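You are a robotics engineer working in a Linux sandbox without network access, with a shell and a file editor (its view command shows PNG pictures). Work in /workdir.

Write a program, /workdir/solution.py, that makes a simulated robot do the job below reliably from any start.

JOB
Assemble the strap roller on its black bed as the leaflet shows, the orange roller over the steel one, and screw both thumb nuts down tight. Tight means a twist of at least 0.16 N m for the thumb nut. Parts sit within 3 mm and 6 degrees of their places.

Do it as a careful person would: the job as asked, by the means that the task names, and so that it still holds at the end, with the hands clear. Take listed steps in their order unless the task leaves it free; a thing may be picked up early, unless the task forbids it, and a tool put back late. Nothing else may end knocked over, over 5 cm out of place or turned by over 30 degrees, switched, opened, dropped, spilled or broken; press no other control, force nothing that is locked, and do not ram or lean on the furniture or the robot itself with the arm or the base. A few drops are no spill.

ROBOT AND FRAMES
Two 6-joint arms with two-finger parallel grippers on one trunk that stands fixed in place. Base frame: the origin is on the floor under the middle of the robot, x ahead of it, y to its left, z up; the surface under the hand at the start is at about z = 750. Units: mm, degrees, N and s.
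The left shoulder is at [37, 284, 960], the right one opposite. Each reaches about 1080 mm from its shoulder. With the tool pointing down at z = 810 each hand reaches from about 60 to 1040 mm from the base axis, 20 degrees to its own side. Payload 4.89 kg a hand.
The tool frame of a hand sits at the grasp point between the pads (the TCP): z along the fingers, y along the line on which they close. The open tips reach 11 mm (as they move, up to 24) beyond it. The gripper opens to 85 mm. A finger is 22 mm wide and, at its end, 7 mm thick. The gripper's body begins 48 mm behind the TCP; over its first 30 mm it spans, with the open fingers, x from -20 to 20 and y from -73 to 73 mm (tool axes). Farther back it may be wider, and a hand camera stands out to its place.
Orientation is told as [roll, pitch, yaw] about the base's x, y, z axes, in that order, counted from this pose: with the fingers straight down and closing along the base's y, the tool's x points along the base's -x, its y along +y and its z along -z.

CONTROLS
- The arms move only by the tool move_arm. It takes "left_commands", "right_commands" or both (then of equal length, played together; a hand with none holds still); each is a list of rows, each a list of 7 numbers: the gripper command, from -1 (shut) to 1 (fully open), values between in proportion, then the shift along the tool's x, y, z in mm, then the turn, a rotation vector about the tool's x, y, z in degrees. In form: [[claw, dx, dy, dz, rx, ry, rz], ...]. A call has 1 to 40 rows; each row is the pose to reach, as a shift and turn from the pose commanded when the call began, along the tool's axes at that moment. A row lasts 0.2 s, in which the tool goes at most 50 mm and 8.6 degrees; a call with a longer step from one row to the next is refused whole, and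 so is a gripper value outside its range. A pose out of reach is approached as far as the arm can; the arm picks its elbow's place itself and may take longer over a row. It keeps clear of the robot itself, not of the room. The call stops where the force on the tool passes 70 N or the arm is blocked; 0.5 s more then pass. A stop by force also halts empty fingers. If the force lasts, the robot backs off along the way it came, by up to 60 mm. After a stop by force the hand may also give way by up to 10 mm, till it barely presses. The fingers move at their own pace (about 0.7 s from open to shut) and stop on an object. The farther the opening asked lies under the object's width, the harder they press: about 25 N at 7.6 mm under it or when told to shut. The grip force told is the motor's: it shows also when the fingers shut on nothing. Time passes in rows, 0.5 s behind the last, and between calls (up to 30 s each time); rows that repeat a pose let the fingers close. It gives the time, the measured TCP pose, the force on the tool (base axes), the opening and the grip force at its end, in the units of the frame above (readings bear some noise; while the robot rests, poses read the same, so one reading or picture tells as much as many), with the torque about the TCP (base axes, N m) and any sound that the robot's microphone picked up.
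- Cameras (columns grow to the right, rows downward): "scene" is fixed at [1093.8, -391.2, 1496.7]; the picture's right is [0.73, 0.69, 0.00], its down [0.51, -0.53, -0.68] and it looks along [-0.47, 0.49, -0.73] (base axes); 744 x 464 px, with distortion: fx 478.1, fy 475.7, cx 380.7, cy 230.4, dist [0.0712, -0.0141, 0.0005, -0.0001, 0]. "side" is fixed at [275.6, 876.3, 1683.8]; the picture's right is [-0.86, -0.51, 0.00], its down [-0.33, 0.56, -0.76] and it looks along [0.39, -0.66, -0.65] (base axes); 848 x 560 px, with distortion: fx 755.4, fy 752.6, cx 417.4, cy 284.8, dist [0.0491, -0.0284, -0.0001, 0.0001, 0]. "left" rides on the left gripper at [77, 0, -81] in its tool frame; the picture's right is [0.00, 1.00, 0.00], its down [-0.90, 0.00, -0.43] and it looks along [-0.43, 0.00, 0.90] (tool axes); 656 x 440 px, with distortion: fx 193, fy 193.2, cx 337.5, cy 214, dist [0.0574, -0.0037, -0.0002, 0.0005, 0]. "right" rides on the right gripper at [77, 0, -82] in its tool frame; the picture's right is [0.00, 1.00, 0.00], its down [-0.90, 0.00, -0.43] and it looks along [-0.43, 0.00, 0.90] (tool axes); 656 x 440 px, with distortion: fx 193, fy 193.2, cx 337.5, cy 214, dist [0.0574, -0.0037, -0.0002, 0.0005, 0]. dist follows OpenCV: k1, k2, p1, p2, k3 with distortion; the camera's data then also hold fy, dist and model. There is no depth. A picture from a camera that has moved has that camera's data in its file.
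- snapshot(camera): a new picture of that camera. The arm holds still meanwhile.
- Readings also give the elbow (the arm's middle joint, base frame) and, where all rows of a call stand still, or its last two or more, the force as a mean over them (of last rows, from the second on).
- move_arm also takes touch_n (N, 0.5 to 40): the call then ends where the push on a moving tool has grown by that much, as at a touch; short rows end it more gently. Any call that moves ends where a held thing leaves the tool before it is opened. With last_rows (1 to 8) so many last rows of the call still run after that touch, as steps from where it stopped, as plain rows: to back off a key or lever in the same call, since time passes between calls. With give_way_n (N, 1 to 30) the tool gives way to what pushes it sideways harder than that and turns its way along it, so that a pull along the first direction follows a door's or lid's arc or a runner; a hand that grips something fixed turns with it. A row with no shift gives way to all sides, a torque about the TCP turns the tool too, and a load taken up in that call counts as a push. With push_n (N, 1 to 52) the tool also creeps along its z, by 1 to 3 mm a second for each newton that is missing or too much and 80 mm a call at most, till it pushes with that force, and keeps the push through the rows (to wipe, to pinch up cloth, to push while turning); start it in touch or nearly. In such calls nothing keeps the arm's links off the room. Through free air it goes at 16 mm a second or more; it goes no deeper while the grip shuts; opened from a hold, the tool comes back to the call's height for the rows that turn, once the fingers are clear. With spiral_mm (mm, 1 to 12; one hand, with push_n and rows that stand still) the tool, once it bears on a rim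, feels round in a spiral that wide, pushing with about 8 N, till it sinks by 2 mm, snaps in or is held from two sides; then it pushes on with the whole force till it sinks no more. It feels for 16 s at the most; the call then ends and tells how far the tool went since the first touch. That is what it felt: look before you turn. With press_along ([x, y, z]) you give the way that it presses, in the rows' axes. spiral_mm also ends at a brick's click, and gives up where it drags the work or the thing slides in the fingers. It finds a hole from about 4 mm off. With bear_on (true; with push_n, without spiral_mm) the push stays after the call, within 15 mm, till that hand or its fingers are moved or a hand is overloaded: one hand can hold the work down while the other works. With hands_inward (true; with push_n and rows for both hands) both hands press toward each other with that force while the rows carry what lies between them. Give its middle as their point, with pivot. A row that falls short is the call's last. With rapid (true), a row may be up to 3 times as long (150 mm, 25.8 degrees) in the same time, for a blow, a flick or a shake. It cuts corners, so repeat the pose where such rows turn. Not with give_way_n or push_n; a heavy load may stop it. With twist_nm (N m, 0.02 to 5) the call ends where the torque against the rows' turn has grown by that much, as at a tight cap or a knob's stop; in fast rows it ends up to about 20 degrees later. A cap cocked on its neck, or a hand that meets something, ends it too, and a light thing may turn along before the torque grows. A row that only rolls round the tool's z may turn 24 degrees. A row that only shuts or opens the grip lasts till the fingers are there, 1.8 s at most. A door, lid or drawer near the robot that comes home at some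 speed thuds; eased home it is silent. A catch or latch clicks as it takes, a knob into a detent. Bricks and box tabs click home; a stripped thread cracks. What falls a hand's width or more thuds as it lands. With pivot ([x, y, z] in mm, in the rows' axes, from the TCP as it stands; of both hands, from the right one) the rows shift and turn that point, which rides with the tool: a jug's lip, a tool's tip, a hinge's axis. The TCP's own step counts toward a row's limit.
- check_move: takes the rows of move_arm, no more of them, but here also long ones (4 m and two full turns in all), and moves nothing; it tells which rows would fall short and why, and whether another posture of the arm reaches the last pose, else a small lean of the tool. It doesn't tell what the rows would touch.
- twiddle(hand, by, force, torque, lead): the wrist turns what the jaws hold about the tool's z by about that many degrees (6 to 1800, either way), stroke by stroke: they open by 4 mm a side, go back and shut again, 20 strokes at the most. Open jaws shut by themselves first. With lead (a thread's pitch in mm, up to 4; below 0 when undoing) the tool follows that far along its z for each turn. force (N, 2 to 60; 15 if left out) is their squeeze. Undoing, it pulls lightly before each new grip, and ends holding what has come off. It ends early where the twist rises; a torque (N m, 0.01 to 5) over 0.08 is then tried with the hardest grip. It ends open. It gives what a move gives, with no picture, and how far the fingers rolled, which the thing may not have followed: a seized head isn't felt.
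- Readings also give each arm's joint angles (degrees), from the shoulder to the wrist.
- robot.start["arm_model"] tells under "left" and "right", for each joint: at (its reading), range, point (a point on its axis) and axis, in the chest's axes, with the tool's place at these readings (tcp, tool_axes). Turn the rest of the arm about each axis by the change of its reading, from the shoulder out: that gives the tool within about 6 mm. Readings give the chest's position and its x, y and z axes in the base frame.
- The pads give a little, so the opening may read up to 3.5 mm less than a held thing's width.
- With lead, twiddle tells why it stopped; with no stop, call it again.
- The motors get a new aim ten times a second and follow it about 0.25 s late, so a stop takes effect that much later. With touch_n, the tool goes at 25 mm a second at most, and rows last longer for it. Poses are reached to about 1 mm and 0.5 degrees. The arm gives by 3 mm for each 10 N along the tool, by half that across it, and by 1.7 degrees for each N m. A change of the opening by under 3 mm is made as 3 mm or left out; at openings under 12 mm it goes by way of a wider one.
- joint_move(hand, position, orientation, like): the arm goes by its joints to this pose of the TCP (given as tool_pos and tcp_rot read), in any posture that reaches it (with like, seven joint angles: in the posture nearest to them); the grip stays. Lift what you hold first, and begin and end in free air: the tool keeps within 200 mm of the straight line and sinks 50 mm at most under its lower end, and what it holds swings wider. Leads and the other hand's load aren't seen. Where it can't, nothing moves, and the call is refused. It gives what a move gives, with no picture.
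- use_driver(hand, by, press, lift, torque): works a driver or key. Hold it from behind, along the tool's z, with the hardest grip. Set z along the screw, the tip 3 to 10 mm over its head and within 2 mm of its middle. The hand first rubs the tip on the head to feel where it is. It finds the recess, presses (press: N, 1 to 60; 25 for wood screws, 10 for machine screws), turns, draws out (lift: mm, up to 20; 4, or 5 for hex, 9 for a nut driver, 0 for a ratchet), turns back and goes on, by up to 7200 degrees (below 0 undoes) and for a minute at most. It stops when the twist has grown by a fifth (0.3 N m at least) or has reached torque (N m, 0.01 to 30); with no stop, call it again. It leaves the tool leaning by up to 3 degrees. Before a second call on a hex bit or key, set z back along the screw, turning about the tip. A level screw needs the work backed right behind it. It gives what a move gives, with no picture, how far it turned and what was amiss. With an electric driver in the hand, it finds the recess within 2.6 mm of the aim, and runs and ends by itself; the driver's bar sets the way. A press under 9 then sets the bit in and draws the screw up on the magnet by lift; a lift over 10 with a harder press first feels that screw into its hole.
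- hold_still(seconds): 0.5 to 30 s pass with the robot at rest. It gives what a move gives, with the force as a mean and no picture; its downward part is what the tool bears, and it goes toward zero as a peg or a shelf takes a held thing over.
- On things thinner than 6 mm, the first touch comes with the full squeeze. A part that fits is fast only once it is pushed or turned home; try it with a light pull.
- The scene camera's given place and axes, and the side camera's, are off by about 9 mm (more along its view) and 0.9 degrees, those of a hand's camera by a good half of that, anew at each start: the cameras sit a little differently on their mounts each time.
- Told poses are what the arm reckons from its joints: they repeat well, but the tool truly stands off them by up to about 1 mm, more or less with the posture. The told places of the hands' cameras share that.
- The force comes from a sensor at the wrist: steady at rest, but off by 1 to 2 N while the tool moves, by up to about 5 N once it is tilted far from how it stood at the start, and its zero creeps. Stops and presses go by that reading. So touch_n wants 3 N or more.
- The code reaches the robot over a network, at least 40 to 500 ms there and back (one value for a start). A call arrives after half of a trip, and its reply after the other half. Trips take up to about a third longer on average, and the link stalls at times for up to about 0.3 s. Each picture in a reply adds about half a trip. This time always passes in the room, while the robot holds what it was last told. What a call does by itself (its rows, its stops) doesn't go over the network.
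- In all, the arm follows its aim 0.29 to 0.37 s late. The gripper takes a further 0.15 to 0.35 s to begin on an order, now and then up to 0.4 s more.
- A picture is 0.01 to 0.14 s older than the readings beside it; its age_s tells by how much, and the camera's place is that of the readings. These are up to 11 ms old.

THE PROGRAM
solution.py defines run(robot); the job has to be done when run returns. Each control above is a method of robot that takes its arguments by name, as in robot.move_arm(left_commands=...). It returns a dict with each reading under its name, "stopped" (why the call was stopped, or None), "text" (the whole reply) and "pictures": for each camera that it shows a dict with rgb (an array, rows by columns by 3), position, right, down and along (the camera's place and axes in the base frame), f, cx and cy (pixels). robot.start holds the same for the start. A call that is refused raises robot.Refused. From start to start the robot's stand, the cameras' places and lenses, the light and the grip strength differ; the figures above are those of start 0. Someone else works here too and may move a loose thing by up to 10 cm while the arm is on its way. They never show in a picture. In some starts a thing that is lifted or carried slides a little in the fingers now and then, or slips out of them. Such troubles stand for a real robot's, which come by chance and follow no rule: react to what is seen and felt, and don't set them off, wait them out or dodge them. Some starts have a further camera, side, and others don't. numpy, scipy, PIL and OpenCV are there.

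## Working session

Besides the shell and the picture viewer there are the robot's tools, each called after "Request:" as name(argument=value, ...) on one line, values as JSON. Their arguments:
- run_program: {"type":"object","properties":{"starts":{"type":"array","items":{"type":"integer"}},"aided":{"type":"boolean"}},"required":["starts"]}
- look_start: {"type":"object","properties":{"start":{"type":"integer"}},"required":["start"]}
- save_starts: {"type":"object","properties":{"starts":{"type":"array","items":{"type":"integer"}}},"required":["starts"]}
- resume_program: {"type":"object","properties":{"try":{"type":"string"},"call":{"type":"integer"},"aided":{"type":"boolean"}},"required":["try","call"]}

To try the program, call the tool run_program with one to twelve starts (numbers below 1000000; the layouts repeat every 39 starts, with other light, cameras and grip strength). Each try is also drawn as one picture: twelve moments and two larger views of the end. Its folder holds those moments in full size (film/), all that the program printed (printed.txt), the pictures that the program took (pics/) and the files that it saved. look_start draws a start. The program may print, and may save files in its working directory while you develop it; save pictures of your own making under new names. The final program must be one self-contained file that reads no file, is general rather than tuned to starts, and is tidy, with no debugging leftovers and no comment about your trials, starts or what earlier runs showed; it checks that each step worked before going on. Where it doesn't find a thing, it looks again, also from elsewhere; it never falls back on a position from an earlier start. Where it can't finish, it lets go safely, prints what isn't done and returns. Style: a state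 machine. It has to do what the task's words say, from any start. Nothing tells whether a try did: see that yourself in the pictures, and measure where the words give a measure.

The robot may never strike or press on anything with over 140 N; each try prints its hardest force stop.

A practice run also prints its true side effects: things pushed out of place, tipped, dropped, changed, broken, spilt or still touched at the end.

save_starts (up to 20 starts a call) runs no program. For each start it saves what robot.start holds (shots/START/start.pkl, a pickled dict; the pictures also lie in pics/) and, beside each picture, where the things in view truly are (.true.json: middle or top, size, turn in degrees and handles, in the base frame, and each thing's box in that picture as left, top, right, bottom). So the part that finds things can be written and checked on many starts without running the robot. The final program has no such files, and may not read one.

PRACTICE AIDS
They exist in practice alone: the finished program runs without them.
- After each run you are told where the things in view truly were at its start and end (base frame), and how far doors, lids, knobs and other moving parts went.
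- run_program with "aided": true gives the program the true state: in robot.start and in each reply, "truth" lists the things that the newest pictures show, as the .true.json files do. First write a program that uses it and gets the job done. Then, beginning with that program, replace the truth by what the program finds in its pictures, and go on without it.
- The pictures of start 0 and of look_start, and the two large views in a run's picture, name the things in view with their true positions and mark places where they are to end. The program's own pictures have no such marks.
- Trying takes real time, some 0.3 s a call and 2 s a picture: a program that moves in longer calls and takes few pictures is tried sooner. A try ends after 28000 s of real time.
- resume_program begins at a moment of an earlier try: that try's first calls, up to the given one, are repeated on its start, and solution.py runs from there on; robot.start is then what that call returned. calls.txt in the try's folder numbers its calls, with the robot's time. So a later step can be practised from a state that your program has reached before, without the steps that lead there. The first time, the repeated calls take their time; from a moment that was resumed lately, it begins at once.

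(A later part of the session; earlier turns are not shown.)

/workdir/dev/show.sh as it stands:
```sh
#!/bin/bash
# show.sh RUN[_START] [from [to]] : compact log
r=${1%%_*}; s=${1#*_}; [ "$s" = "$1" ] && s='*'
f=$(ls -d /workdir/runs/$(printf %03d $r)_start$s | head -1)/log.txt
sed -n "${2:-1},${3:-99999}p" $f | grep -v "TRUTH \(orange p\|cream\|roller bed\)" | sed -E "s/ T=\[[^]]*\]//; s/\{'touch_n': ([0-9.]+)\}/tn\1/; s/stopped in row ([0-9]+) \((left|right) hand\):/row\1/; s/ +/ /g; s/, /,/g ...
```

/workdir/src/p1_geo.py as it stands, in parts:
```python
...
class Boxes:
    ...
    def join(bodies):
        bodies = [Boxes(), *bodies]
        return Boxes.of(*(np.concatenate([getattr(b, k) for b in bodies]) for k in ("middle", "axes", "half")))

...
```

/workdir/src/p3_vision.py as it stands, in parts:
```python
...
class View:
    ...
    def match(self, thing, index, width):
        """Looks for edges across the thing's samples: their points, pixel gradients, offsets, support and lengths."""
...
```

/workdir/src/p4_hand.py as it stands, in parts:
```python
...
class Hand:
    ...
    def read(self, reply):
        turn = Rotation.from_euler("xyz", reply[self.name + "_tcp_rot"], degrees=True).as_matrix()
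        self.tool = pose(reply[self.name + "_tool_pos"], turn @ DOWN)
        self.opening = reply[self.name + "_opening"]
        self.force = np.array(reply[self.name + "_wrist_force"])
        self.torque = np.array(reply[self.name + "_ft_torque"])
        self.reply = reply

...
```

```bash
cd /workdir && dev/show.sh 19_6 280 335; echo; dev/show.sh 19_8 276 325
```

```text
== choose [right pressure pad] #144 t=306.8
 PLAN right pressure pad left w14.0 cost 1.8 lean 3 3 seat=True target [821.49 11.2 876.4 -0. 0.01 -0.26] 0.2s
== approach [right pressure pad] #144 t=306.8
 #145 t=310.0 move l n=10 p=[773.8,-68.1,866.9] r=[0.2,-2.8,-89.4] F=[1.0,-0.2,0.5] o=30.0 
 #147 pic 30 left [773.9,-68.1,867.1] [0.9,0.3,0.2]
 best pad of 1 ev=0.67 [772.62 -72.74 788.73 -0.11 0.02 -0.06] d=[-0.25 -0.37 0.03 0. 0. -0.61]
 best pad of 1 ev=0.67 [772.62 -72.74 788.73 -0.11 0.02 -0.11] d=[-0.01 0. 0. 0. 0. -0.05]
 #148 t=312.3 move l n=1 p=[773.9,-68.1,867.1] r=[0.2,-2.8,-89.9] F=[1.0,0.6,0.0] o=30.0 
== make_room [right pressure pad] #148 t=312.3
== grasp [right pressure pad] #148 t=312.3
 #149 t=315.9 move l n=14 tn5.0 p=[772.3,-71.6,813.1] r=[-0.1,-3.2,-89.9] F=[0.9,0.0,0.2] o=30.0 
 #150 t=317.4 move l n=2 p=[772.3,-71.6,813.3] r=[-0.1,-3.2,-89.9] F=[0.8,0.2,0.6] o=14.1 
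 #151 t=319.2 move l n=5 tn15.0 p=[772.3,-71.3,837.8] r=[-0.1,-3.2,-89.9] F=[1.1,0.5,-1.0] o=14.1 
== carry [right pressure pad] #151 t=319.2
 #152 t=322.7 move l n=14 p=[821.4,-28.3,947.3] r=[-0.3,-3.0,-90.3] F=[0.7,0.6,-0.2] o=14.1 
== align [right pressure pad] #152 t=322.7
 #154 pic 31 left [821.3,-28.4,947.4] [0.5,0.3,-0.3]
 TRUTH brass pressure pad (821.0,-29.0,922.0) -90.0 0
 best pad of 1 ev=0.70 [ -0.17 -0.08 24.62 -125.21 -125.47 4.29] d=[-0.4 -0.08 0.03 0.01 0.77 -0.03]
 best pad of 3 ev=0.72 [ -1.35 0. 26.11 -124.88 -125.12 5.01] d=[-1.58 0. 1.52 0.01 1.43 -0.04]
 best bed of 1 ev=0.70 [810.17 54.13 774.31 0.01 0. -0.32] d=[ 0.65 0.19 -0.09 0.01 -0.01 -0.06]
 #155 t=326.8 move l n=9 p=[822.7,13.6,915.5] r=[-0.2,-3.7,-90.1] F=[0.4,2.9,0.0] o=14.1 
 #156 t=327.7 move l n=1 p=[822.6,13.6,915.5] r=[-0.2,-3.7,-90.1] F=[0.4,3.5,-0.2] o=14.1 
 settled err [ 0.48 0.36 -0.36 0.16 0.13 0.04]
== lower [right pressure pad] #156 t=327.7
 #157 t=330.9 move l n=11 tn5.0 p=[822.3,14.0,897.5] r=[-0.2,-3.7,-90.1] F=[1.1,1.3,-0.1] o=14.1 row11 TOUCH
 height -3.37 off [ 0.13 0.82 -3.37 0.16 0.13 0.04]
== release [right pressure pad] #157 t=330.9
 #158 t=332.5 move l n=2 p=[821.7,12.9,897.6] r=[-0.2,-3.7,-90.1] F=[1.1,0.4,0.2] o=23.9 
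 #159 t=334.5 move l n=6 p=[822.3,16.8,952.6] r=[-0.2,-3.7,-90.1] F=[0.8,0.4,-0.7] o=23.9 
== check [right pressure pad] #159 t=334.5
 #161 pic 32 left [822.3,16.8,952.4] [0.7,0.5,-0.6]
 TRUTH brass pressure pad (822.0,11.0,881.0) 93.0 133
 best bed of 1 ev=0.70 [810.22 54.29 774.51 -0.01 0.02 -0.13] d=[ 0.02 0.18 0.2 -0.02 0.01 0.15]
 best pad of 1 ev=0.29 [821.97 12.01 873.3 0.29 -0.16 -0.35] d=[-0.16 -0.24 0.36 0.13 -0.29 -0.12]
 TROUBLE Trouble('the part is not in its seat')
right pressure pad: the part is not in its seat
== recover [right pressure pad] #161 t=335.6
 #162 t=337.0 move l n=2 p=[822.3,16.8,952.5] r=[-0.2,-3.7,-90.1] F=[0.6,0.3,-0.7] o=23.9 
 #163 t=338.9 move l n=6 p=[822.4,20.3,1007.1] r=[-0.2,-3.7,-90.1] F=[1.1,0.5,-0.6] o=23.9 
== choose [right pressure pad] #163 t=338.9
== search [right pressure pad] #163 t=338.9
 #164 t=342.1 move l n=12 p=[811.0,20.8,945.4] r=[0.2,-3.9,-34.9] F=[0.5,0.7,0.1] o=84.8 
 #166 pic 33 left [811.1,20.8,945.5] [0.7,0.7,-0.1]
 #167 t=347.0 move l n=14 p=[813.1,8.2,964.9] r=[-0.1,0.0,34.8] F=[0.9,0.4,-0.3] o=84.8 
 #169 pic 34 left [813.1,8.3,964.9] [1.2,0.2,-0.5]
 best pad of 6 ev=0.49 [881.73 14.49 779.81 89.91 -0.25 -0.35] 
 best pad of 4 ev=0.21 [822.47 10.59 881.8 2.55 -2.57 -0.33] 
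== choose [right pressure pad] #169 t=348.1
 PLAN right pressure pad left w28.0 cost 39.8 lean 0 0 seat=False target [759.92 194.9 779.65 29.5 110.29 110.44] 4.1s
== approach [right pressure pad] #169 t=348.1
 #170 t=356.2 move l n=13 p=[875.3,14.7,858.2] r=[0.0,0.2,-0.4] F=[0.5,0.1,-0.1] o=44.1 
 #172 pic 35 left [875.4,14.7,858.5] [0.6,0.2,-0.2]
 best pad of 1 none
== choose [right pressure pad] #172 t=357.3
== search [right pressure pad] #172 t=357.3

== choose [right pressure pad] #140 t=340.5
 PLAN right pressure pad left w14.0 cost 1.9 lean 3 3 seat=True target [771.71 111.6 875.51 0.03 0.01 -0.21] 0.2s
== approach [right pressure pad] #140 t=340.5
 #141 t=344.3 move l n=10 p=[721.7,31.4,867.7] r=[0.1,-3.1,-90.6] F=[0.3,0.0,0.2] o=30.0 
 #143 pic 30 left [721.8,31.4,867.5] [0.2,0.0,0.1]
 best pad of 1 ev=0.72 [722.68 27.4 788.28 -0.05 0.04 0.57] d=[-0.19 -0. 0.02 0. 0. 1.02]
 best pad of 1 ev=0.72 [722.68 27.4 788.28 -0.05 0.05 0.62] d=[0. 0. 0. 0. 0. 0.05]
 #144 t=347.4 move l n=1 p=[721.8,31.4,867.5] r=[0.1,-3.1,-89.6] F=[0.5,0.4,0.2] o=30.0 
== make_room [right pressure pad] #144 t=347.4
== grasp [right pressure pad] #144 t=347.4
 #145 t=351.1 move l n=14 tn5.0 p=[722.1,28.5,812.2] r=[0.1,-3.1,-89.6] F=[-0.1,-0.2,0.3] o=30.0 
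 #146 t=352.8 move l n=2 p=[722.1,28.5,812.4] r=[0.1,-3.1,-89.6] F=[0.1,-0.1,0.5] o=14.0 
 #147 t=354.8 move l n=5 tn15.0 p=[722.3,28.4,837.7] r=[0.1,-3.1,-89.6] F=[0.5,-0.1,-0.3] o=14.0 
== carry [right pressure pad] #147 t=354.8
 #148 t=358.6 move l n=14 p=[770.4,72.8,946.9] r=[0.2,-3.2,-90.1] F=[-0.4,0.0,-0.1] o=14.0 
== align [right pressure pad] #148 t=358.6
 #150 pic 31 left [770.4,72.8,946.9] [-0.2,0.1,-0.1]
 TRUTH brass pressure pad (771.0,72.0,923.0) -90.0 0
 best pad of 1 ev=0.71 [ -0.08 -0.17 24.43 -125.31 -125.12 4.16] d=[-0.28 -0.17 0.28 -0.01 0.88 0.09]
 best pad of 3 ev=0.70 [ -1.43 -0.22 26.23 -124.63 -124.37 5.62] d=[-1.63 -0.22 2.08 -0.01 2.25 0.06]
 best bed of 1 ev=0.74 [759.7 154.43 773.56 0.01 0.04 -0.24] d=[-0.09 0.07 0.02 -0.03 0.03 -0.03]
 #151 t=363.3 move l n=9 p=[771.5,116.1,914.4] r=[0.1,-4.0,-90.4] F=[0.6,4.7,-0.8] o=14.0 
 #152 t=364.5 move l n=1 p=[771.4,116.1,914.5] r=[0.1,-4.0,-90.4] F=[0.1,5.0,0.3] o=14.0 
 #153 t=365.8 move l n=2 p=[771.5,115.8,914.8] r=[0.0,-3.7,-90.4] F=[-2.2,12.3,0.9] o=14.0 
 settled err [-0.32 2.41 -0.12 0.22 0.08 -0.06]
== lower [right pressure pad] #153 t=365.8
 #154 t=366.7 move l n=11 tn5.0 p=[771.6,115.9,914.6] r=[0.0,-3.8,-90.3] F=[-0.1,0.2,-0.6] o=14.0 row1 TOUCH
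 height 14.68 off [-0.25 2.57 14.68 0.12 0.08 0.04]
== feel [right pressure pad] #154 t=366.7
 #155 t=385.3 move l n=2 {'push_n': 9.0,'spiral_mm': 2.0,'press_along': [0.07,-0.0,1.0]} p=[772.2,115.8,897.1] r=[0.2,-3.6,-90.1] F=[-0.2,1.0,4.6] o=14.0 
 TEXT spin: [90.0,-250.0] | the left tool went since the first touch: [0.5,-0.1,-0.1]
 #156 t=386.4 move l n=1 p=[772.0,115.7,897.2] r=[-0.1,-3.7,-89.5] F=[-0.6,5.8,1.7] o=14.0 
 height -2.72 off [ 0.13 2.41 -2.72 0.22 0.18 0.84]
== lower [right pressure pad] #156 t=386.4
 #157 t=387.5 move l n=2 tn5.0 p=[772.3,115.7,897.4] r=[-0.1,-3.8,-89.5] F=[0.3,4.4,0.0] o=14.0 row1 TOUCH
 height -2.52 off [ 0.43 2.36 -2.52 0.12 0.18 0.83]
== release [right pressure pad] #157 t=387.5
 #158 t=389.2 move l n=2 p=[772.1,114.3,897.4] r=[-0.2,-3.7,-89.5] F=[-0.1,0.2,0.2] o=23.7 
 #159 t=391.3 move l n=6 p=[771.7,117.9,952.0] r=[-0.1,-3.7,-89.5] F=[0.1,0.4,-0.1] o=23.7 
== check [right pressure pad] #159 t=391.3
 #161 pic 32 left [771.7,117.9,951.7] [0.0,0.4,-0.1]
 TRUTH brass pressure pad (772.0,112.0,878.0) 89.0 99
 best bed of 1 ev=0.75 [759.49 154.18 773.64 0.03 0.06 -0.19] d=[-0.19 -0.27 0.07 0.03 0.02 0.07]
 best pad of 1 ev=0.32 [771.62 114.44 872.98 -0.04 0.25 0.69] d=[-0.48 0.43 -0.05 -0.17 0.02 0.11]
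 TROUBLE Trouble('the part is not in its seat')
right pressure pad: the part is not in its seat
== recover [right pressure pad] #161 t=392.7
 #162 t=394.5 move l n=2 p=[771.7,117.9,951.8] r=[-0.2,-3.7,-89.5] F=[0.1,0.4,-0.2] o=23.7 
 #163 t=396.6 move l n=6 p=[771.4,122.1,1006.5] r=[-0.2,-3.7,-89.5] F=[0.0,-0.3,-0.3] o=23.7 
== choose [right pressure pad] #163 t=396.6
```

```bash
cd /workdir && for s in 3 4 5 6 7 8 9 10; do echo "=== $s"; grep -B4 "TROUBLE Trouble('the part is not" runs/019_start$s/log.txt | grep "best\|TRUTH" | grep -v "best bed" | cut -c1-170; done; dev/show.sh 19_7 340 503
```

```text
=== 3
      TRUTH brass pressure pad (822.0, 110.0, 881.0) 93.0 137
      best pad of 1 ev=0.31 [821.86 111.56 873.55   0.22  -1.13  -0.18] d=[-1.24 -0.01  0.38  0.11 -0.95 -0.15]
=== 4
      TRUTH steel roller (823.0, 104.0, 825.0) 25.0 90
      TRUTH rubber roller (822.0, 104.0, 855.0) 54.0 90
      best pad of 1 ev=0.28 [822.89  62.1  873.25   0.34  -0.26   0.18] d=[-0.04 -0.07  0.29  0.08 -0.09 -0.33]
=== 5
      TRUTH brass pressure pad (873.0, -40.0, 876.0) -90.0 2
      best pad of 1 ev=0.31 [871.8  -37.94 876.39   1.4   -0.19 179.32] d=[-0.15 -0.38  0.04  0.1   0.76 -0.49]
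=== 6
      TRUTH brass pressure pad (822.0, 11.0, 881.0) 93.0 133
      best pad of 1 ev=0.29 [821.97  12.01 873.3    0.29  -0.16  -0.35] d=[-0.16 -0.24  0.36  0.13 -0.29 -0.12]
=== 7
      TRUTH brass pressure pad (773.0, 147.0, 876.0) 91.0 0
      best pad of 1 ev=0.45 [772.45 146.57 877.47  -0.02   0.86   0.89] d=[-0.57 -0.13 -0.05  0.05  0.9   0.8 ]
      TRUTH brass pressure pad (772.0, 147.0, 876.0) 91.0 0
      TRUTH brass pressure pad (772.0, 61.0, 876.0) -90.0 0
      best pad of 1 ev=0.37 [772.58  61.71 876.21  -0.31  -0.78   0.01] d=[-0.01 -0.27 -0.09 -0.06 -0.57  0.01]
      TRUTH bridge bar (772.0, 104.0, 896.0) -90.0 0
      best bridge of 1 ev=0.79 [ 772.94  103.98  897.89 -179.03   -0.26    0.37] d=[ 0.33 -0.4   0.03  0.35  0.39  0.1 ]
      best bridge of 1 ev=0.72 [ 772.53  105.13  898.37 -179.17    0.2    -0.98] d=[-0.01  0.56  0.86  0.54 -0.2   0.12]
      best bridge of 1 ev=0.70 [ 772.97  104.4   898.31 -178.61   -0.4     0.4 ] d=[0.06 0.09 0.35 1.09 0.06 0.3 ]
      TRUTH rubber roller (772.0, 104.0, 855.0) 123.0 90
      TRUTH thumb nut (772.0, 166.0, 911.0) -72.0 0
      best nut of 3 ev=0.71 [772.71 166.03 913.15   0.28  -0.15  99.73] d=[0.53 0.55 0.16 0.29 0.03 9.6 ]
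      best nut of 3 ev=0.63 [772.7  166.04 913.09   0.35  -0.83  72.49] d=[ 0.5   0.25  0.03  0.45 -0.64  9.59]
      best nut of 3 ev=0.62 [772.69 166.02 913.07   0.24  -0.88  86.68] d=[ 0.56  0.4  -0.09 -0.19 -0.31 20.23]
      TRUTH thumb nut (772.0, 44.0, 911.0) -43.0 0
      best nut of 3 ev=0.72 [771.73  44.64 913.3   -0.42  -0.39 120.2 ] d=[-0.51  0.65 -0.58  0.11 -0.49  0.22]
      best nut of 3 ev=0.60 [772.49 165.89 913.09   0.08  -1.03 100.27] d=[-0.    0.43 -0.06  0.57 -0.74 -0.38]
      best nut of 3 ev=0.69 [772.23 165.72 913.2    0.29  -0.14  89.13] d=[ 0.19  0.25 -0.07 -0.52  0.45 20.2 ]
=== 8
      TRUTH brass pressure pad (772.0, 112.0, 878.0) 89.0 99
      best pad of 1 ev=0.32 [771.62 114.44 872.98  -0.04   0.25   0.69] d=[-0.48  0.43 -0.05 -0.17  0.02  0.11]
=== 9
      TRUTH thumb nut (872.0, 166.0, 911.0) -74.0 0
      best nut of 3 ev=0.76 [872.02 165.53 912.87  -0.49   0.06  99.38] d=[-0.29 -0.    0.   -0.34 -0.3   9.62]
=== 10
      TRUTH steel roller (772.0, 56.0, 825.0) 180.0 90
      best steel of 1 ev=0.61 [773.9   54.42 823.7    0.23  -0.15  -1.45] d=[ 1.63 -0.49 -1.34  0.67 -0.15 -1.38]
      TRUTH brass pressure pad (772.0, 97.0, 876.0) -90.0 0
      TRUTH bridge bar (772.0, 54.0, 896.0) -90.0 0
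      best bridge of 1 ev=0.70 [ 772.21   54.71  898.23 -178.8     0.51    0.01] d=[ 0.05  0.46  0.43  0.92 -0.07 -0.27]
== choose [bridge bar] #176 t=445.6
 PLAN bridge bar left w24.0 cost 0.9 lean 0 0 seat=True target [772.24 105.68 896.05 179.99 0.12 0.01] 0.1s
== approach [bridge bar] #176 t=445.6
 #177 t=452.6 move l n=22 p=[706.2,-139.7,858.2] r=[-0.1,0.2,-89.4] F=[1.4,0.1,-0.7] o=39.5 
 #179 pic 37 left [706.4,-139.5,858.5] [1.5,-0.2,-1.1]
 best bridge of 1 ev=0.77 [ 705.69 -140.67 788.28 -0.02 -0.06 -0.02] d=[ 0.39 -0.82 0.04 -0.02 0. -0.09]
 best bridge of 1 ev=0.77 [ 705.69 -140.7 788.29 -0.02 -0.06 -0.02] d=[ 0. -0.02 0. -0. 0. -0. ]
 #180 t=456.3 move l n=1 p=[706.9,-140.3,858.5] r=[-0.1,0.2,-89.8] F=[0.9,0.4,-0.5] o=39.5 
== make_room [bridge bar] #180 t=456.3
== grasp [bridge bar] #180 t=456.3
 #181 t=460.4 move l n=14 tn5.0 p=[706.5,-140.9,803.1] r=[-0.1,0.2,-89.8] F=[0.9,0.7,0.1] o=39.5 
 #182 t=462.5 move l n=2 p=[706.6,-140.9,803.4] r=[-0.1,0.2,-89.8] F=[0.5,0.2,-0.2] o=24.0 
 #183 t=464.6 move l n=5 tn15.0 p=[706.6,-140.5,828.4] r=[-0.1,0.2,-89.8] F=[1.0,-0.5,-1.9] o=24.0 
== carry [bridge bar] #183 t=464.6
 #184 t=470.2 move l n=22 p=[773.0,66.6,954.1] r=[-0.2,0.0,-89.8] F=[0.9,0.0,-1.9] o=24.0 
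== align [bridge bar] #184 t=470.2
 #186 pic 38 left [773.0,66.5,954.0] [1.0,-0.2,-1.7]
 TRUTH bridge bar (773.0,67.0,936.0) -90.0 0
 best bridge of 1 ev=0.75 [ 0.56 0.42 16.14 0.29 0.53 90.13] d=[ 0.38 0.42 1.02 0. 0.74 -0.09]
 best bridge of 3 ev=0.74 [ 0.53 0.41 16.26 0.22 0.46 90.13] d=[ 0.35 0.41 1.15 0.01 0.66 -0.09]
 best bed of 1 ev=0.69 [760.59 104.73 774.12 0.02 0.05 -0.17] d=[ 0.34 -0.93 0.07 0.02 0.05 -0.25]
 #187 t=475.1 move l n=6 p=[772.7,105.5,943.2] r=[-0.4,-0.5,-89.8] F=[0.5,-0.2,-2.0] o=24.0 
 #188 t=476.4 move l n=1 p=[772.9,105.4,943.5] r=[-0.3,-0.7,-89.8] F=[0.6,0.0,-1.8] o=24.0 
 #189 t=478.1 move l n=2 p=[772.5,103.2,943.8] r=[-0.3,-0.7,-89.8] F=[1.0,-0.1,-1.9] o=24.0 
 settled err [ 0.17 -1.04 -0.47 -0.2 0.1 0.24]
== lower [bridge bar] #189 t=478.1
 #190 t=483.2 move l n=20 tn5.0 p=[772.7,104.1,914.3] r=[-0.2,-0.3,-89.8] F=[1.4,0.2,0.5] o=24.0 row20 TOUCH
 height 2.04 off [ 0.37 -0.09 2.04 0.2 -0. 0.24]
== lower [bridge bar] #190 t=483.2
 #191 t=485.1 move l n=4 tn5.0 p=[772.2,103.8,914.0] r=[0.0,0.1,-89.8] F=[0.8,0.8,0.3] o=24.0 row4 TOUCH
 height 1.74 off [-0.08 -0.27 1.74 0.6 -0.2 0.24]
== release [bridge bar] #191 t=485.1
 #192 t=487.0 move l n=2 p=[772.3,103.9,914.0] r=[-0.4,-0.2,-89.8] F=[0.6,0.6,-0.8] o=34.0 
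 #193 t=489.4 move l n=6 p=[772.3,104.0,969.2] r=[-0.4,-0.2,-89.8] F=[0.3,0.8,-1.1] o=34.0 
== check [bridge bar] #193 t=489.4
 #195 pic 39 left [772.3,103.9,969.1] [0.4,1.0,-1.3]
 TRUTH bridge bar (772.0,104.0,896.0) -90.0 0
 best bed of 1 ev=0.68 [760.64 104.88 774.11 0.01 0.02 -0.09] d=[ 0.05 0.15 -0.02 -0. -0.03 0.07]
 best bridge of 1 ev=0.79 [ 772.94 103.98 897.89 -179.03 -0.26 0.37] d=[ 0.33 -0.4 0.03 0.35 0.39 0.1 ]
 TROUBLE Trouble('the part is not in its seat')
bridge bar: the part is not in its seat
== recover [bridge bar] #195 t=491.1
 #196 t=493.5 move l n=2 p=[772.3,103.9,969.1] r=[-0.4,-0.2,-89.8] F=[0.1,0.6,-1.3] o=34.0 
 #197 t=495.9 move l n=6 p=[772.6,104.4,1023.4] r=[-0.4,-0.2,-89.8] F=[0.2,-0.1,-1.0] o=34.0 
== choose [bridge bar] #197 t=495.9
 PLAN bridge bar left w24.0 cost 0.8 lean 1 0 seat=True target [ 772.68 104.83 896.11 -179.99 0.14 0.03] 0.0s
== approach [bridge bar] #197 t=495.9
 #198 t=497.9 move l n=3 p=[773.5,103.5,967.5] r=[-0.4,0.5,-89.8] F=[1.3,0.1,-0.8] o=40.0 
 #200 pic 40 left [773.5,103.5,967.6] [1.1,0.5,-0.5]
 best bridge of 1 ev=0.78 [ 772.73 104.69 897.92 -179.03 -0.35 0.37] d=[-0.21 0.71 0.02 0. -0. 0.06]
 best bridge of 1 ev=0.79 [ 772.73 104.69 897.92 -179.03 -0.35 0.37] d=[ 0. -0.01 0. 0. -0. 0. ]
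 #201 t=501.8 move l n=1 p=[773.2,104.2,968.0] r=[-0.5,0.9,-89.3] F=[0.6,-0.1,-0.6] o=40.0 
== make_room [bridge bar] #201 t=501.8
== grasp [bridge bar] #201 t=501.8
 #202 t=505.8 move l n=14 tn5.0 p=[773.4,104.8,913.0] r=[-0.5,0.8,-89.4] F=[0.8,-0.4,-0.5] o=40.0 
 #203 t=508.0 move l n=2 p=[773.2,104.8,913.0] r=[-0.5,0.8,-89.4] F=[-1.9,1.5,2.1] o=24.0 
 #204 t=510.6 move l n=7 tn15.0 p=[772.9,104.9,946.9] r=[-0.5,0.8,-89.4] F=[0.2,0.2,-2.6] o=24.0 
== carry [bridge bar] #204 t=510.6
 #205 t=512.8 move l n=5 p=[772.9,65.4,955.5] r=[-0.4,-0.2,-89.8] F=[0.6,0.6,-2.5] o=24.0 
== align [bridge bar] #205 t=512.8
 #207 pic 41 left [773.0,65.5,955.2] [0.5,0.2,-2.2]
 TRUTH bridge bar (773.0,65.0,938.0) -90.0 1
 best bridge of 1 ev=0.75 [-0.67 0.38 15.49 -0.35 0.01 90.55] d=[-0.36 0.38 0.41 0.04 -0.39 0.17]
 best bridge of 3 ev=0.75 [-0.76 0.37 15.81 -0.54 -0.18 90.54] d=[-0.45 0.37 0.73 0.04 -0.63 0.17]
 best bed of 1 ev=0.70 [760.42 104.52 774.13 0.02 0.04 -0.32] d=[-0.22 -0.36 0.02 0.01 0.02 -0.23]
 #208 t=517.9 move l n=7 p=[772.9,105.8,943.8] r=[-0.6,0.2,-89.3] F=[0.6,0.4,-1.6] o=24.0 
 #209 t=519.3 move l n=1 p=[772.9,105.7,943.8] r=[-0.6,0.2,-89.3] F=[0.7,0.4,-1.5] o=24.0 
 #210 t=520.9 move l n=2 p=[771.7,105.2,943.4] r=[0.1,0.1,-89.8] F=[-0.1,0.4,-1.3] o=24.0 
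 settled err [-0.47 0.2 -0.23 -0.14 -0.37 -0.02]
== lower [bridge bar] #210 t=520.9
 #211 t=526.0 move l n=20 tn5.0 p=[772.1,105.1,913.0] r=[0.2,0.5,-89.7] F=[0.3,-0.1,0.7] o=24.0 row20 TOUCH
 height 1.37 off [ 0.06 0.17 1.37 0.26 -0.47 0.08]
== release [bridge bar] #211 t=526.0
 #212 t=528.0 move l n=2 p=[772.2,105.2,913.0] r=[-0.2,0.2,-89.7] F=[0.1,0.2,0.1] o=34.0 
 #213 t=530.4 move l n=6 p=[772.3,104.3,968.3] r=[-0.2,0.2,-89.7] F=[0.6,0.3,-0.8] o=34.0 
== check [bridge bar] #213 t=530.4
 #215 pic 42 left [772.3,104.3,968.3] [0.6,0.0,-0.8]
 best bed of 1 ev=0.69 [760.56 104.62 774.11 0.02 0.02 0.02] d=[ 0.17 0.1 -0.03 -0.01 -0.02 0.36]
 best bridge of 1 ev=0.72 [ 772.53 105.13 898.37 -179.17 0.2 -0.98] d=[-0.01 0.56 0.86 0.54 -0.2 0.12]
 TROUBLE Trouble('the part is not in its seat')
bridge bar: the part is not in its seat
== recover [bridge bar] #215 t=531.9
 #216 t=534.3 move l n=2 p=[772.3,104.3,968.3] r=[-0.2,0.2,-89.7] F=[0.5,0.0,-0.8] o=34.0 
 #217 t=536.6 move l n=6 p=[772.1,104.4,1023.2] r=[-0.2,0.2,-89.7] F=[0.2,0.1,-0.4] o=34.0 
== choose [bridge bar] #217 t=536.6
 PLAN bridge bar left w24.0 cost 0.8 lean 1 0 seat=True target [ 772.6 104.58 896.11 -179.98 -0.03 0.03] 0.0s
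== approach [bridge bar] #217 t=536.6
 #218 t=538.5 move l n=3 p=[772.7,104.6,968.8] r=[0.2,0.5,-89.9] F=[0.3,0.0,-1.1] o=40.0 
 #220 pic 43 left [772.6,104.6,968.9] [0.3,-0.7,-1.3]
 best bridge of 1 ev=0.74 [ 772.63 105.68 898.43 -179.18 0.19 -0.98] d=[ 0.11 0.55 0.06 -0.01 -0. 0.01]
 best bridge of 1 ev=0.74 [ 772.63 105.67 898.43 -179.18 0.19 -0.98] d=[ 0. -0. 0.01 -0. -0. -0. ]
 #221 t=542.1 move l n=1 p=[772.7,105.8,968.9] r=[0.2,0.5,-89.9] F=[0.1,0.0,-1.2] o=40.0 
== make_room [bridge bar] #221 t=542.1
== grasp [bridge bar] #221 t=542.1
 #222 t=546.2 move l n=14 tn5.0 p=[772.8,105.8,913.5] r=[0.2,0.5,-89.9] F=[0.6,0.0,-0.8] o=40.0 
 #223 t=548.4 move l n=2 p=[772.7,105.8,913.3] r=[0.6,0.8,-89.9] F=[0.7,0.3,-0.7] o=24.0 
 #224 t=550.9 move l n=7 tn15.0 p=[772.6,106.1,947.2] r=[0.5,0.8,-89.9] F=[-0.1,0.1,-1.7] o=24.0 
== carry [bridge bar] #224 t=550.9
 #225 t=553.1 move l n=5 p=[773.2,65.5,955.4] r=[-0.1,-0.2,-89.9] F=[0.2,0.6,-1.7] o=24.0 
== align [bridge bar] #225 t=553.1
 #227 pic 44 left [773.2,65.8,955.4] [0.3,0.8,-1.7]
 TRUTH bridge bar (773.0,64.0,938.0) -90.0 1
 best bridge of 1 ev=0.75 [-1.68 0.47 15.42 -0.32 -0.31 90.15] d=[-1.35 0.47 0.55 0.02 -0.41 -0.07]
 best bridge of 3 ev=0.75 [-1.71 0.47 15.44 -0.34 -0.3 90.15] d=[-1.38 0.47 0.57 0.01 -0.42 -0.07]
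 best bed of 1 ev=0.70 [760.44 104.63 774.13 0.02 0.04 -0.27] d=[-0.12 0.02 0.02 0. 0.03 -0.29]
 #228 t=558.2 move l n=7 p=[772.5,107.2,943.6] r=[-0.3,0.2,-89.9] F=[0.6,0.1,-1.6] o=24.0 
 #229 t=559.6 move l n=1 p=[772.6,107.1,943.7] r=[-0.3,0.2,-89.9] F=[1.2,-0.1,-1.9] o=24.0 
 #230 t=561.3 move l n=2 p=[772.5,105.7,943.4] r=[0.1,0.5,-89.9] F=[1.2,0.0,-1.7] o=24.0 
 settled err [ 0.43 -0.39 -0.17 0.07 -0.16 0.22]
== lower [bridge bar] #230 t=561.3
 #231 t=565.4 move l n=20 tn5.0 p=[772.5,105.4,920.5] r=[0.1,0.9,-89.9] F=[0.1,0.3,-1.2] o=24.0 row16 TOUCH
 height 8.92 off [ 0.48 -0.57 8.92 0.47 -0.16 0.22]
== lower [bridge bar] #231 t=565.4
 #232 t=568.0 move l n=8 tn5.0 p=[772.5,105.8,913.4] r=[-0.2,0.7,-89.9] F=[0.6,-0.6,0.2] o=24.0 row8 TOUCH
 height 1.82 off [ 0.4 -0.22 1.82 0.27 0.14 0.22]
== release [bridge bar] #232 t=568.0
 #233 t=570.0 move l n=2 p=[772.5,105.8,913.5] r=[-0.2,0.6,-89.9] F=[0.3,-0.1,-0.7] o=34.0 
 #234 t=572.4 move l n=6 p=[771.6,105.3,967.9] r=[-0.2,0.6,-89.9] F=[0.5,0.1,-1.3] o=34.0 
== check [bridge bar] #234 t=572.4
 #236 pic 45 left [771.6,105.3,967.8] [0.4,0.5,-1.2]
 best bed of 1 ev=0.67 [760.45 104.88 774.1 0.02 0.02 -0.06] d=[ 0.03 0.24 -0.05 -0.01 -0.03 0.21]
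 best bridge of 1 ev=0.70 [ 772.97 104.4 898.31 -178.61 -0.4 0.4 ] d=[0.06 0.09 0.35 1.09 0.06 0.3 ]
 TROUBLE Trouble('the part is not in its seat')
bridge bar: the part is not in its seat
== recover [bridge bar] #236 t=574.0
 #237 t=576.3 move l n=2 p=[771.6,105.3,967.8] r=[-0.2,0.6,-89.9] F=[0.2,0.7,-1.3] o=34.0 
 #238 t=578.7 move l n=6 p=[771.9,104.6,1023.4] r=[-0.2,0.6,-89.9] F=[-0.1,0.9,-0.8] o=34.0 
== choose [bridge bar] #238 t=578.7
 PLAN bridge bar left w24.0 cost 0.8 lean 1 0 seat=True target [ 772.48 104.83 896.09 -179.98 0.09 0.03] 0.0s
== approach [bridge bar] #238 t=578.7
 #239 t=580.4 move l n=3 p=[774.0,103.1,967.6] r=[-0.5,1.1,-89.4] F=[0.6,-0.3,-0.9] o=40.0 
 #241 pic 46 left [774.0,103.1,967.8] [0.7,-0.1,-0.7]
 best bridge of 1 ev=0.78 [ 773.36 104.78 898.39 -178.63 -0.47 0.39] d=[ 0.39 0.38 0.08 -0.03 -0. 0.04]
 best bridge of 1 ev=0.78 [ 773.36 104.79 898.4 -178.64 -0.46 0.39] d=[-0. 0. 0.01 -0. -0. -0. ]
 #242 t=584.1 move l n=1 p=[774.6,103.7,967.9] r=[-0.5,1.0,-89.4] F=[0.8,-0.3,-0.4] o=40.0 
== make_room [bridge bar] #242 t=584.1
== grasp [bridge bar] #242 t=584.1
 #243 t=588.1 move l n=14 tn5.0 p=[773.6,105.0,913.0] r=[-0.5,1.0,-89.4] F=[1.0,-0.3,-0.5] o=40.0 
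 #244 t=590.3 move l n=2 p=[773.2,105.1,913.2] r=[-0.6,1.0,-89.6] F=[0.0,0.4,-0.9] o=24.0 
 #245 t=592.8 move l n=7 tn15.0 p=[774.6,105.1,946.3] r=[-0.5,1.0,-89.3] F=[0.2,0.2,-2.4] o=24.0 
== carry [bridge bar] #245 t=592.8
 #246 t=595.0 move l n=5 p=[773.9,65.1,954.4] r=[-0.2,-0.2,-89.9] F=[-0.2,0.1,-1.2] o=24.0 
== align [bridge bar] #246 t=595.0
 #248 pic 47 left [773.8,65.0,954.8] [-0.2,0.1,-1.4]
 best bridge of 1 ev=0.75 [-1.18 0.4 15.39 -0.75 -0.15 90.44] d=[-0.6 0.4 0.59 -0.02 -0.93 0.34]
 best bridge of 3 ev=0.75 [-1.27 0.4 15.64 -0.95 -0.34 90.43] d=[-0.7 0.4 0.84 -0.03 -1.19 0.33]
 best bed of 1 ev=0.67 [760.77 104.53 774.13 0.03 0.02 -0.27] d=[ 0.32 -0.36 0.04 0.01 0.01 -0.21]
 #249 t=600.1 move l n=7 p=[772.1,105.7,944.0] r=[-0.4,0.9,-89.9] F=[1.0,1.1,-1.7] o=24.0 
 #250 t=601.4 move l n=1 p=[772.1,105.6,944.0] r=[-0.4,0.9,-89.9] F=[0.7,1.3,-1.6] o=24.0 
 settled err [-0.4 0.18 0.46 0.3 -0. -0.07]
== lower [bridge bar] #250 t=601.4
 #251 t=606.6 move l n=21 tn5.0 p=[772.3,105.9,913.2] r=[-0.4,1.0,-89.9] F=[0.9,-0.1,0.3] o=24.0 row21 TOUCH
 height 1.65 off [-0.2 0.58 1.65 0.4 -0. -0.07]
== release [bridge bar] #251 t=606.6
 #252 t=608.6 move l n=2 p=[772.3,106.0,913.2] r=[-0.4,1.0,-89.9] F=[1.0,0.0,-0.4] o=34.0 
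 #253 t=611.0 move l n=6 p=[772.1,104.8,967.6] r=[-0.4,1.0,-89.9] F=[0.2,0.1,-0.9] o=34.0 
== check [bridge bar] #253 t=611.0
 #255 pic 48 left [772.1,104.8,967.5] [0.6,0.4,-0.4]
 TRUTH bridge bar (772.0,105.0,896.0) -90.0 0
 best bed of 1 ev=0.66 [760.56 104.72 774.1 0.02 0.02 -0.09] d=[-0.18 0.2 -0.05 -0.01 -0.01 0.18]
 best bridge of 1 ev=0.76 [ 772.14 105.72 898.09 -179.47 0.49 -0.18] d=[-0.46 0.73 0.3 0.1 -0.14 0.03]
 CHECK bridge bar off [-0.66 0.94 0.06 -0.06 -0.02 0.04] seated True
== choose [left thumb nut] #255 t=612.5
 PLAN left thumb nut right w29.0 cost 7.8 lean 0 0 seat=False target [710.27 -30.4 782.66 -0.06 -0.01 90.02] 0.4s
```

```bash
cd /workdir && cat > dev/t15.py <<'E'
import sys,re,glob
run=sys.argv[1]
for d in sorted(glob.glob(f'/workdir/runs/{int(run):03d}_start*'),key=lambda x:int(x.split('start')[1])):
    L=open(d+'/log.txt').read().split('\n'); out=[]; h=None; bed=None
    for i,l in enumerate(L):
        m=re.match(r'\s+height (\S+)',l)
        if m: h=float(m.group(1))
        m=re.match(r'== check \[(.*)\]',l)
        if m:
            z=ev=None
            for k in L[i+1:i+16]:
                if k.startswith('=='): break
                q=re.match(r'\s+best (\w+) of \d+ ev=(\S+) \[(.*?)\]',k)
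                if q:
                    v=[float(x) for x in q.group(3).split()]
                    if q.group(1)=='bed': bed=v[2]
                    else: z=v[2]; ev=q.group(2)
            nm=''.join(w[0] for w in m.group(1).split()[:-1])+m.group(1).split()[-1][:3]
            out.append(f"{nm} h={h:.1f} z={(z-bed) if z and bed else 0:.1f} {ev}")
    print(d.split('/')[-1],'bed',bed,' | '.join(out)); print()
E
python3 dev/t15.py 19
```

```text
019_start3 bed 775.45 lche h=0.5 z=62.8 0.75 | rche h=0.3 z=61.8 0.71 | srol h=-0.8 z=50.3 0.72 | orol h=-0.2 z=81.3 0.80 | lppad h=-1.4 z=100.4 0.47 | rppad h=-4.1 z=98.1 0.31

019_start4 bed 774.56 lche h=0.8 z=62.9 0.78 | rche h=0.7 z=62.5 0.75 | srol h=3.1 z=52.6 0.72 | orol h=0.9 z=81.3 0.78 | lppad h=0.3 z=102.5 0.63 | rppad h=-3.4 z=98.7 0.28

019_start5 bed 774.0 lche h=0.4 z=62.1 0.69 | rche h=0.8 z=62.4 0.75 | srol h=-0.1 z=50.9 0.76 | orol h=2.0 z=82.0 0.73 | lppad h=0.7 z=102.6 0.45 | rppad h=0.2 z=102.3 0.31 | bbar h=0.5 z=122.9 0.79 | ltnut h=0.4 z=8.7 0.66 | ltnut h=1.8 z=138.1 0.73 | rtnut h=2.1 z=138.2 0.72 | ltnut h=1.7 z=138.0 0.63 | sgui h=0.9 z=49.7 0.65

019_start6 bed 774.51 lche h=0.8 z=62.9 0.78 | rche h=0.3 z=62.2 0.72 | srol h=-0.6 z=50.6 0.73 | orol h=0.6 z=81.9 0.74 | lppad h=-0.1 z=102.1 0.61 | rppad h=-3.4 z=98.8 0.29

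019_start7 bed 774.32 lche h=1.1 z=63.6 0.74 | rche h=0.9 z=62.5 0.73 | srol h=1.1 z=51.7 0.61 | orol h=0.3 z=81.6 0.74 | lppad h=1.4 z=103.3 0.45 | rppad h=0.2 z=102.2 0.37 | bbar h=1.7 z=123.8 0.79 | bbar h=1.4 z=124.3 0.72 | bbar h=1.8 z=124.2 0.70 | bbar h=1.6 z=124.0 0.76 | ltnut h=0.4 z=8.9 0.79 | ltnut h=2.3 z=139.1 0.71 | ltnut h=2.5 z=139.0 0.63 | ltnut h=2.6 z=139.0 0.62 | ltnut h=2.6 z=138.9 0.69 | rtnut h=3.5 z=139.3 0.72 | rtnut h=2.3 z=138.9 0.78 | ltnut h=2.7 z=139.0 0.60 | ltnut h=2.7 z=139.2 0.69 | ltnut h=2.0 z=138.7 0.65 | sgui h=0.6 z=49.0 0.74

019_start8 bed 773.64 lche h=1.4 z=63.0 0.74 | rche h=0.6 z=62.5 0.75 | srol h=0.2 z=51.1 0.76 | orol h=0.9 z=81.1 0.82 | lppad h=0.2 z=102.5 0.61 | rppad h=-2.5 z=99.3 0.32

019_start9 bed 774.21 lche h=1.0 z=63.0 0.78 | rche h=1.2 z=62.5 0.75 | srol h=0.7 z=51.1 0.67 | orol h=0.6 z=81.0 0.77 | lppad h=0.6 z=102.7 0.66 | rppad h=0.5 z=102.5 0.71 | bbar h=0.3 z=122.4 0.75 | ltnut h=0.5 z=8.9 0.77 | ltnut h=2.5 z=139.1 0.76 | ltnut h=2.3 z=138.9 0.72 | rtnut h=0.3 z=8.8 0.78 | rtnut h=1.3 z=137.9 0.72 | ltnut h=2.3 z=138.8 0.72 | sgui h=0.7 z=49.2 0.77

019_start10 bed 774.57 lche h=1.5 z=63.5 0.69 | rche h=0.9 z=62.3 0.67 | srol h=-0.1 z=49.3 0.61 | orol h=0.7 z=81.0 0.79 | lppad h=-0.1 z=101.6 0.69 | rppad h=0.0 z=102.2 0.74 | bbar h=1.6 z=124.1 0.70 | bbar h=0.1 z=121.8 0.81 | ltnut h=1.7 z=138.3 0.76 | rtnut h=2.3 z=138.4 0.77 | ltnut h=0.2 z=137.3 0.63 | sgui h=0.5 z=48.8 0.69
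```

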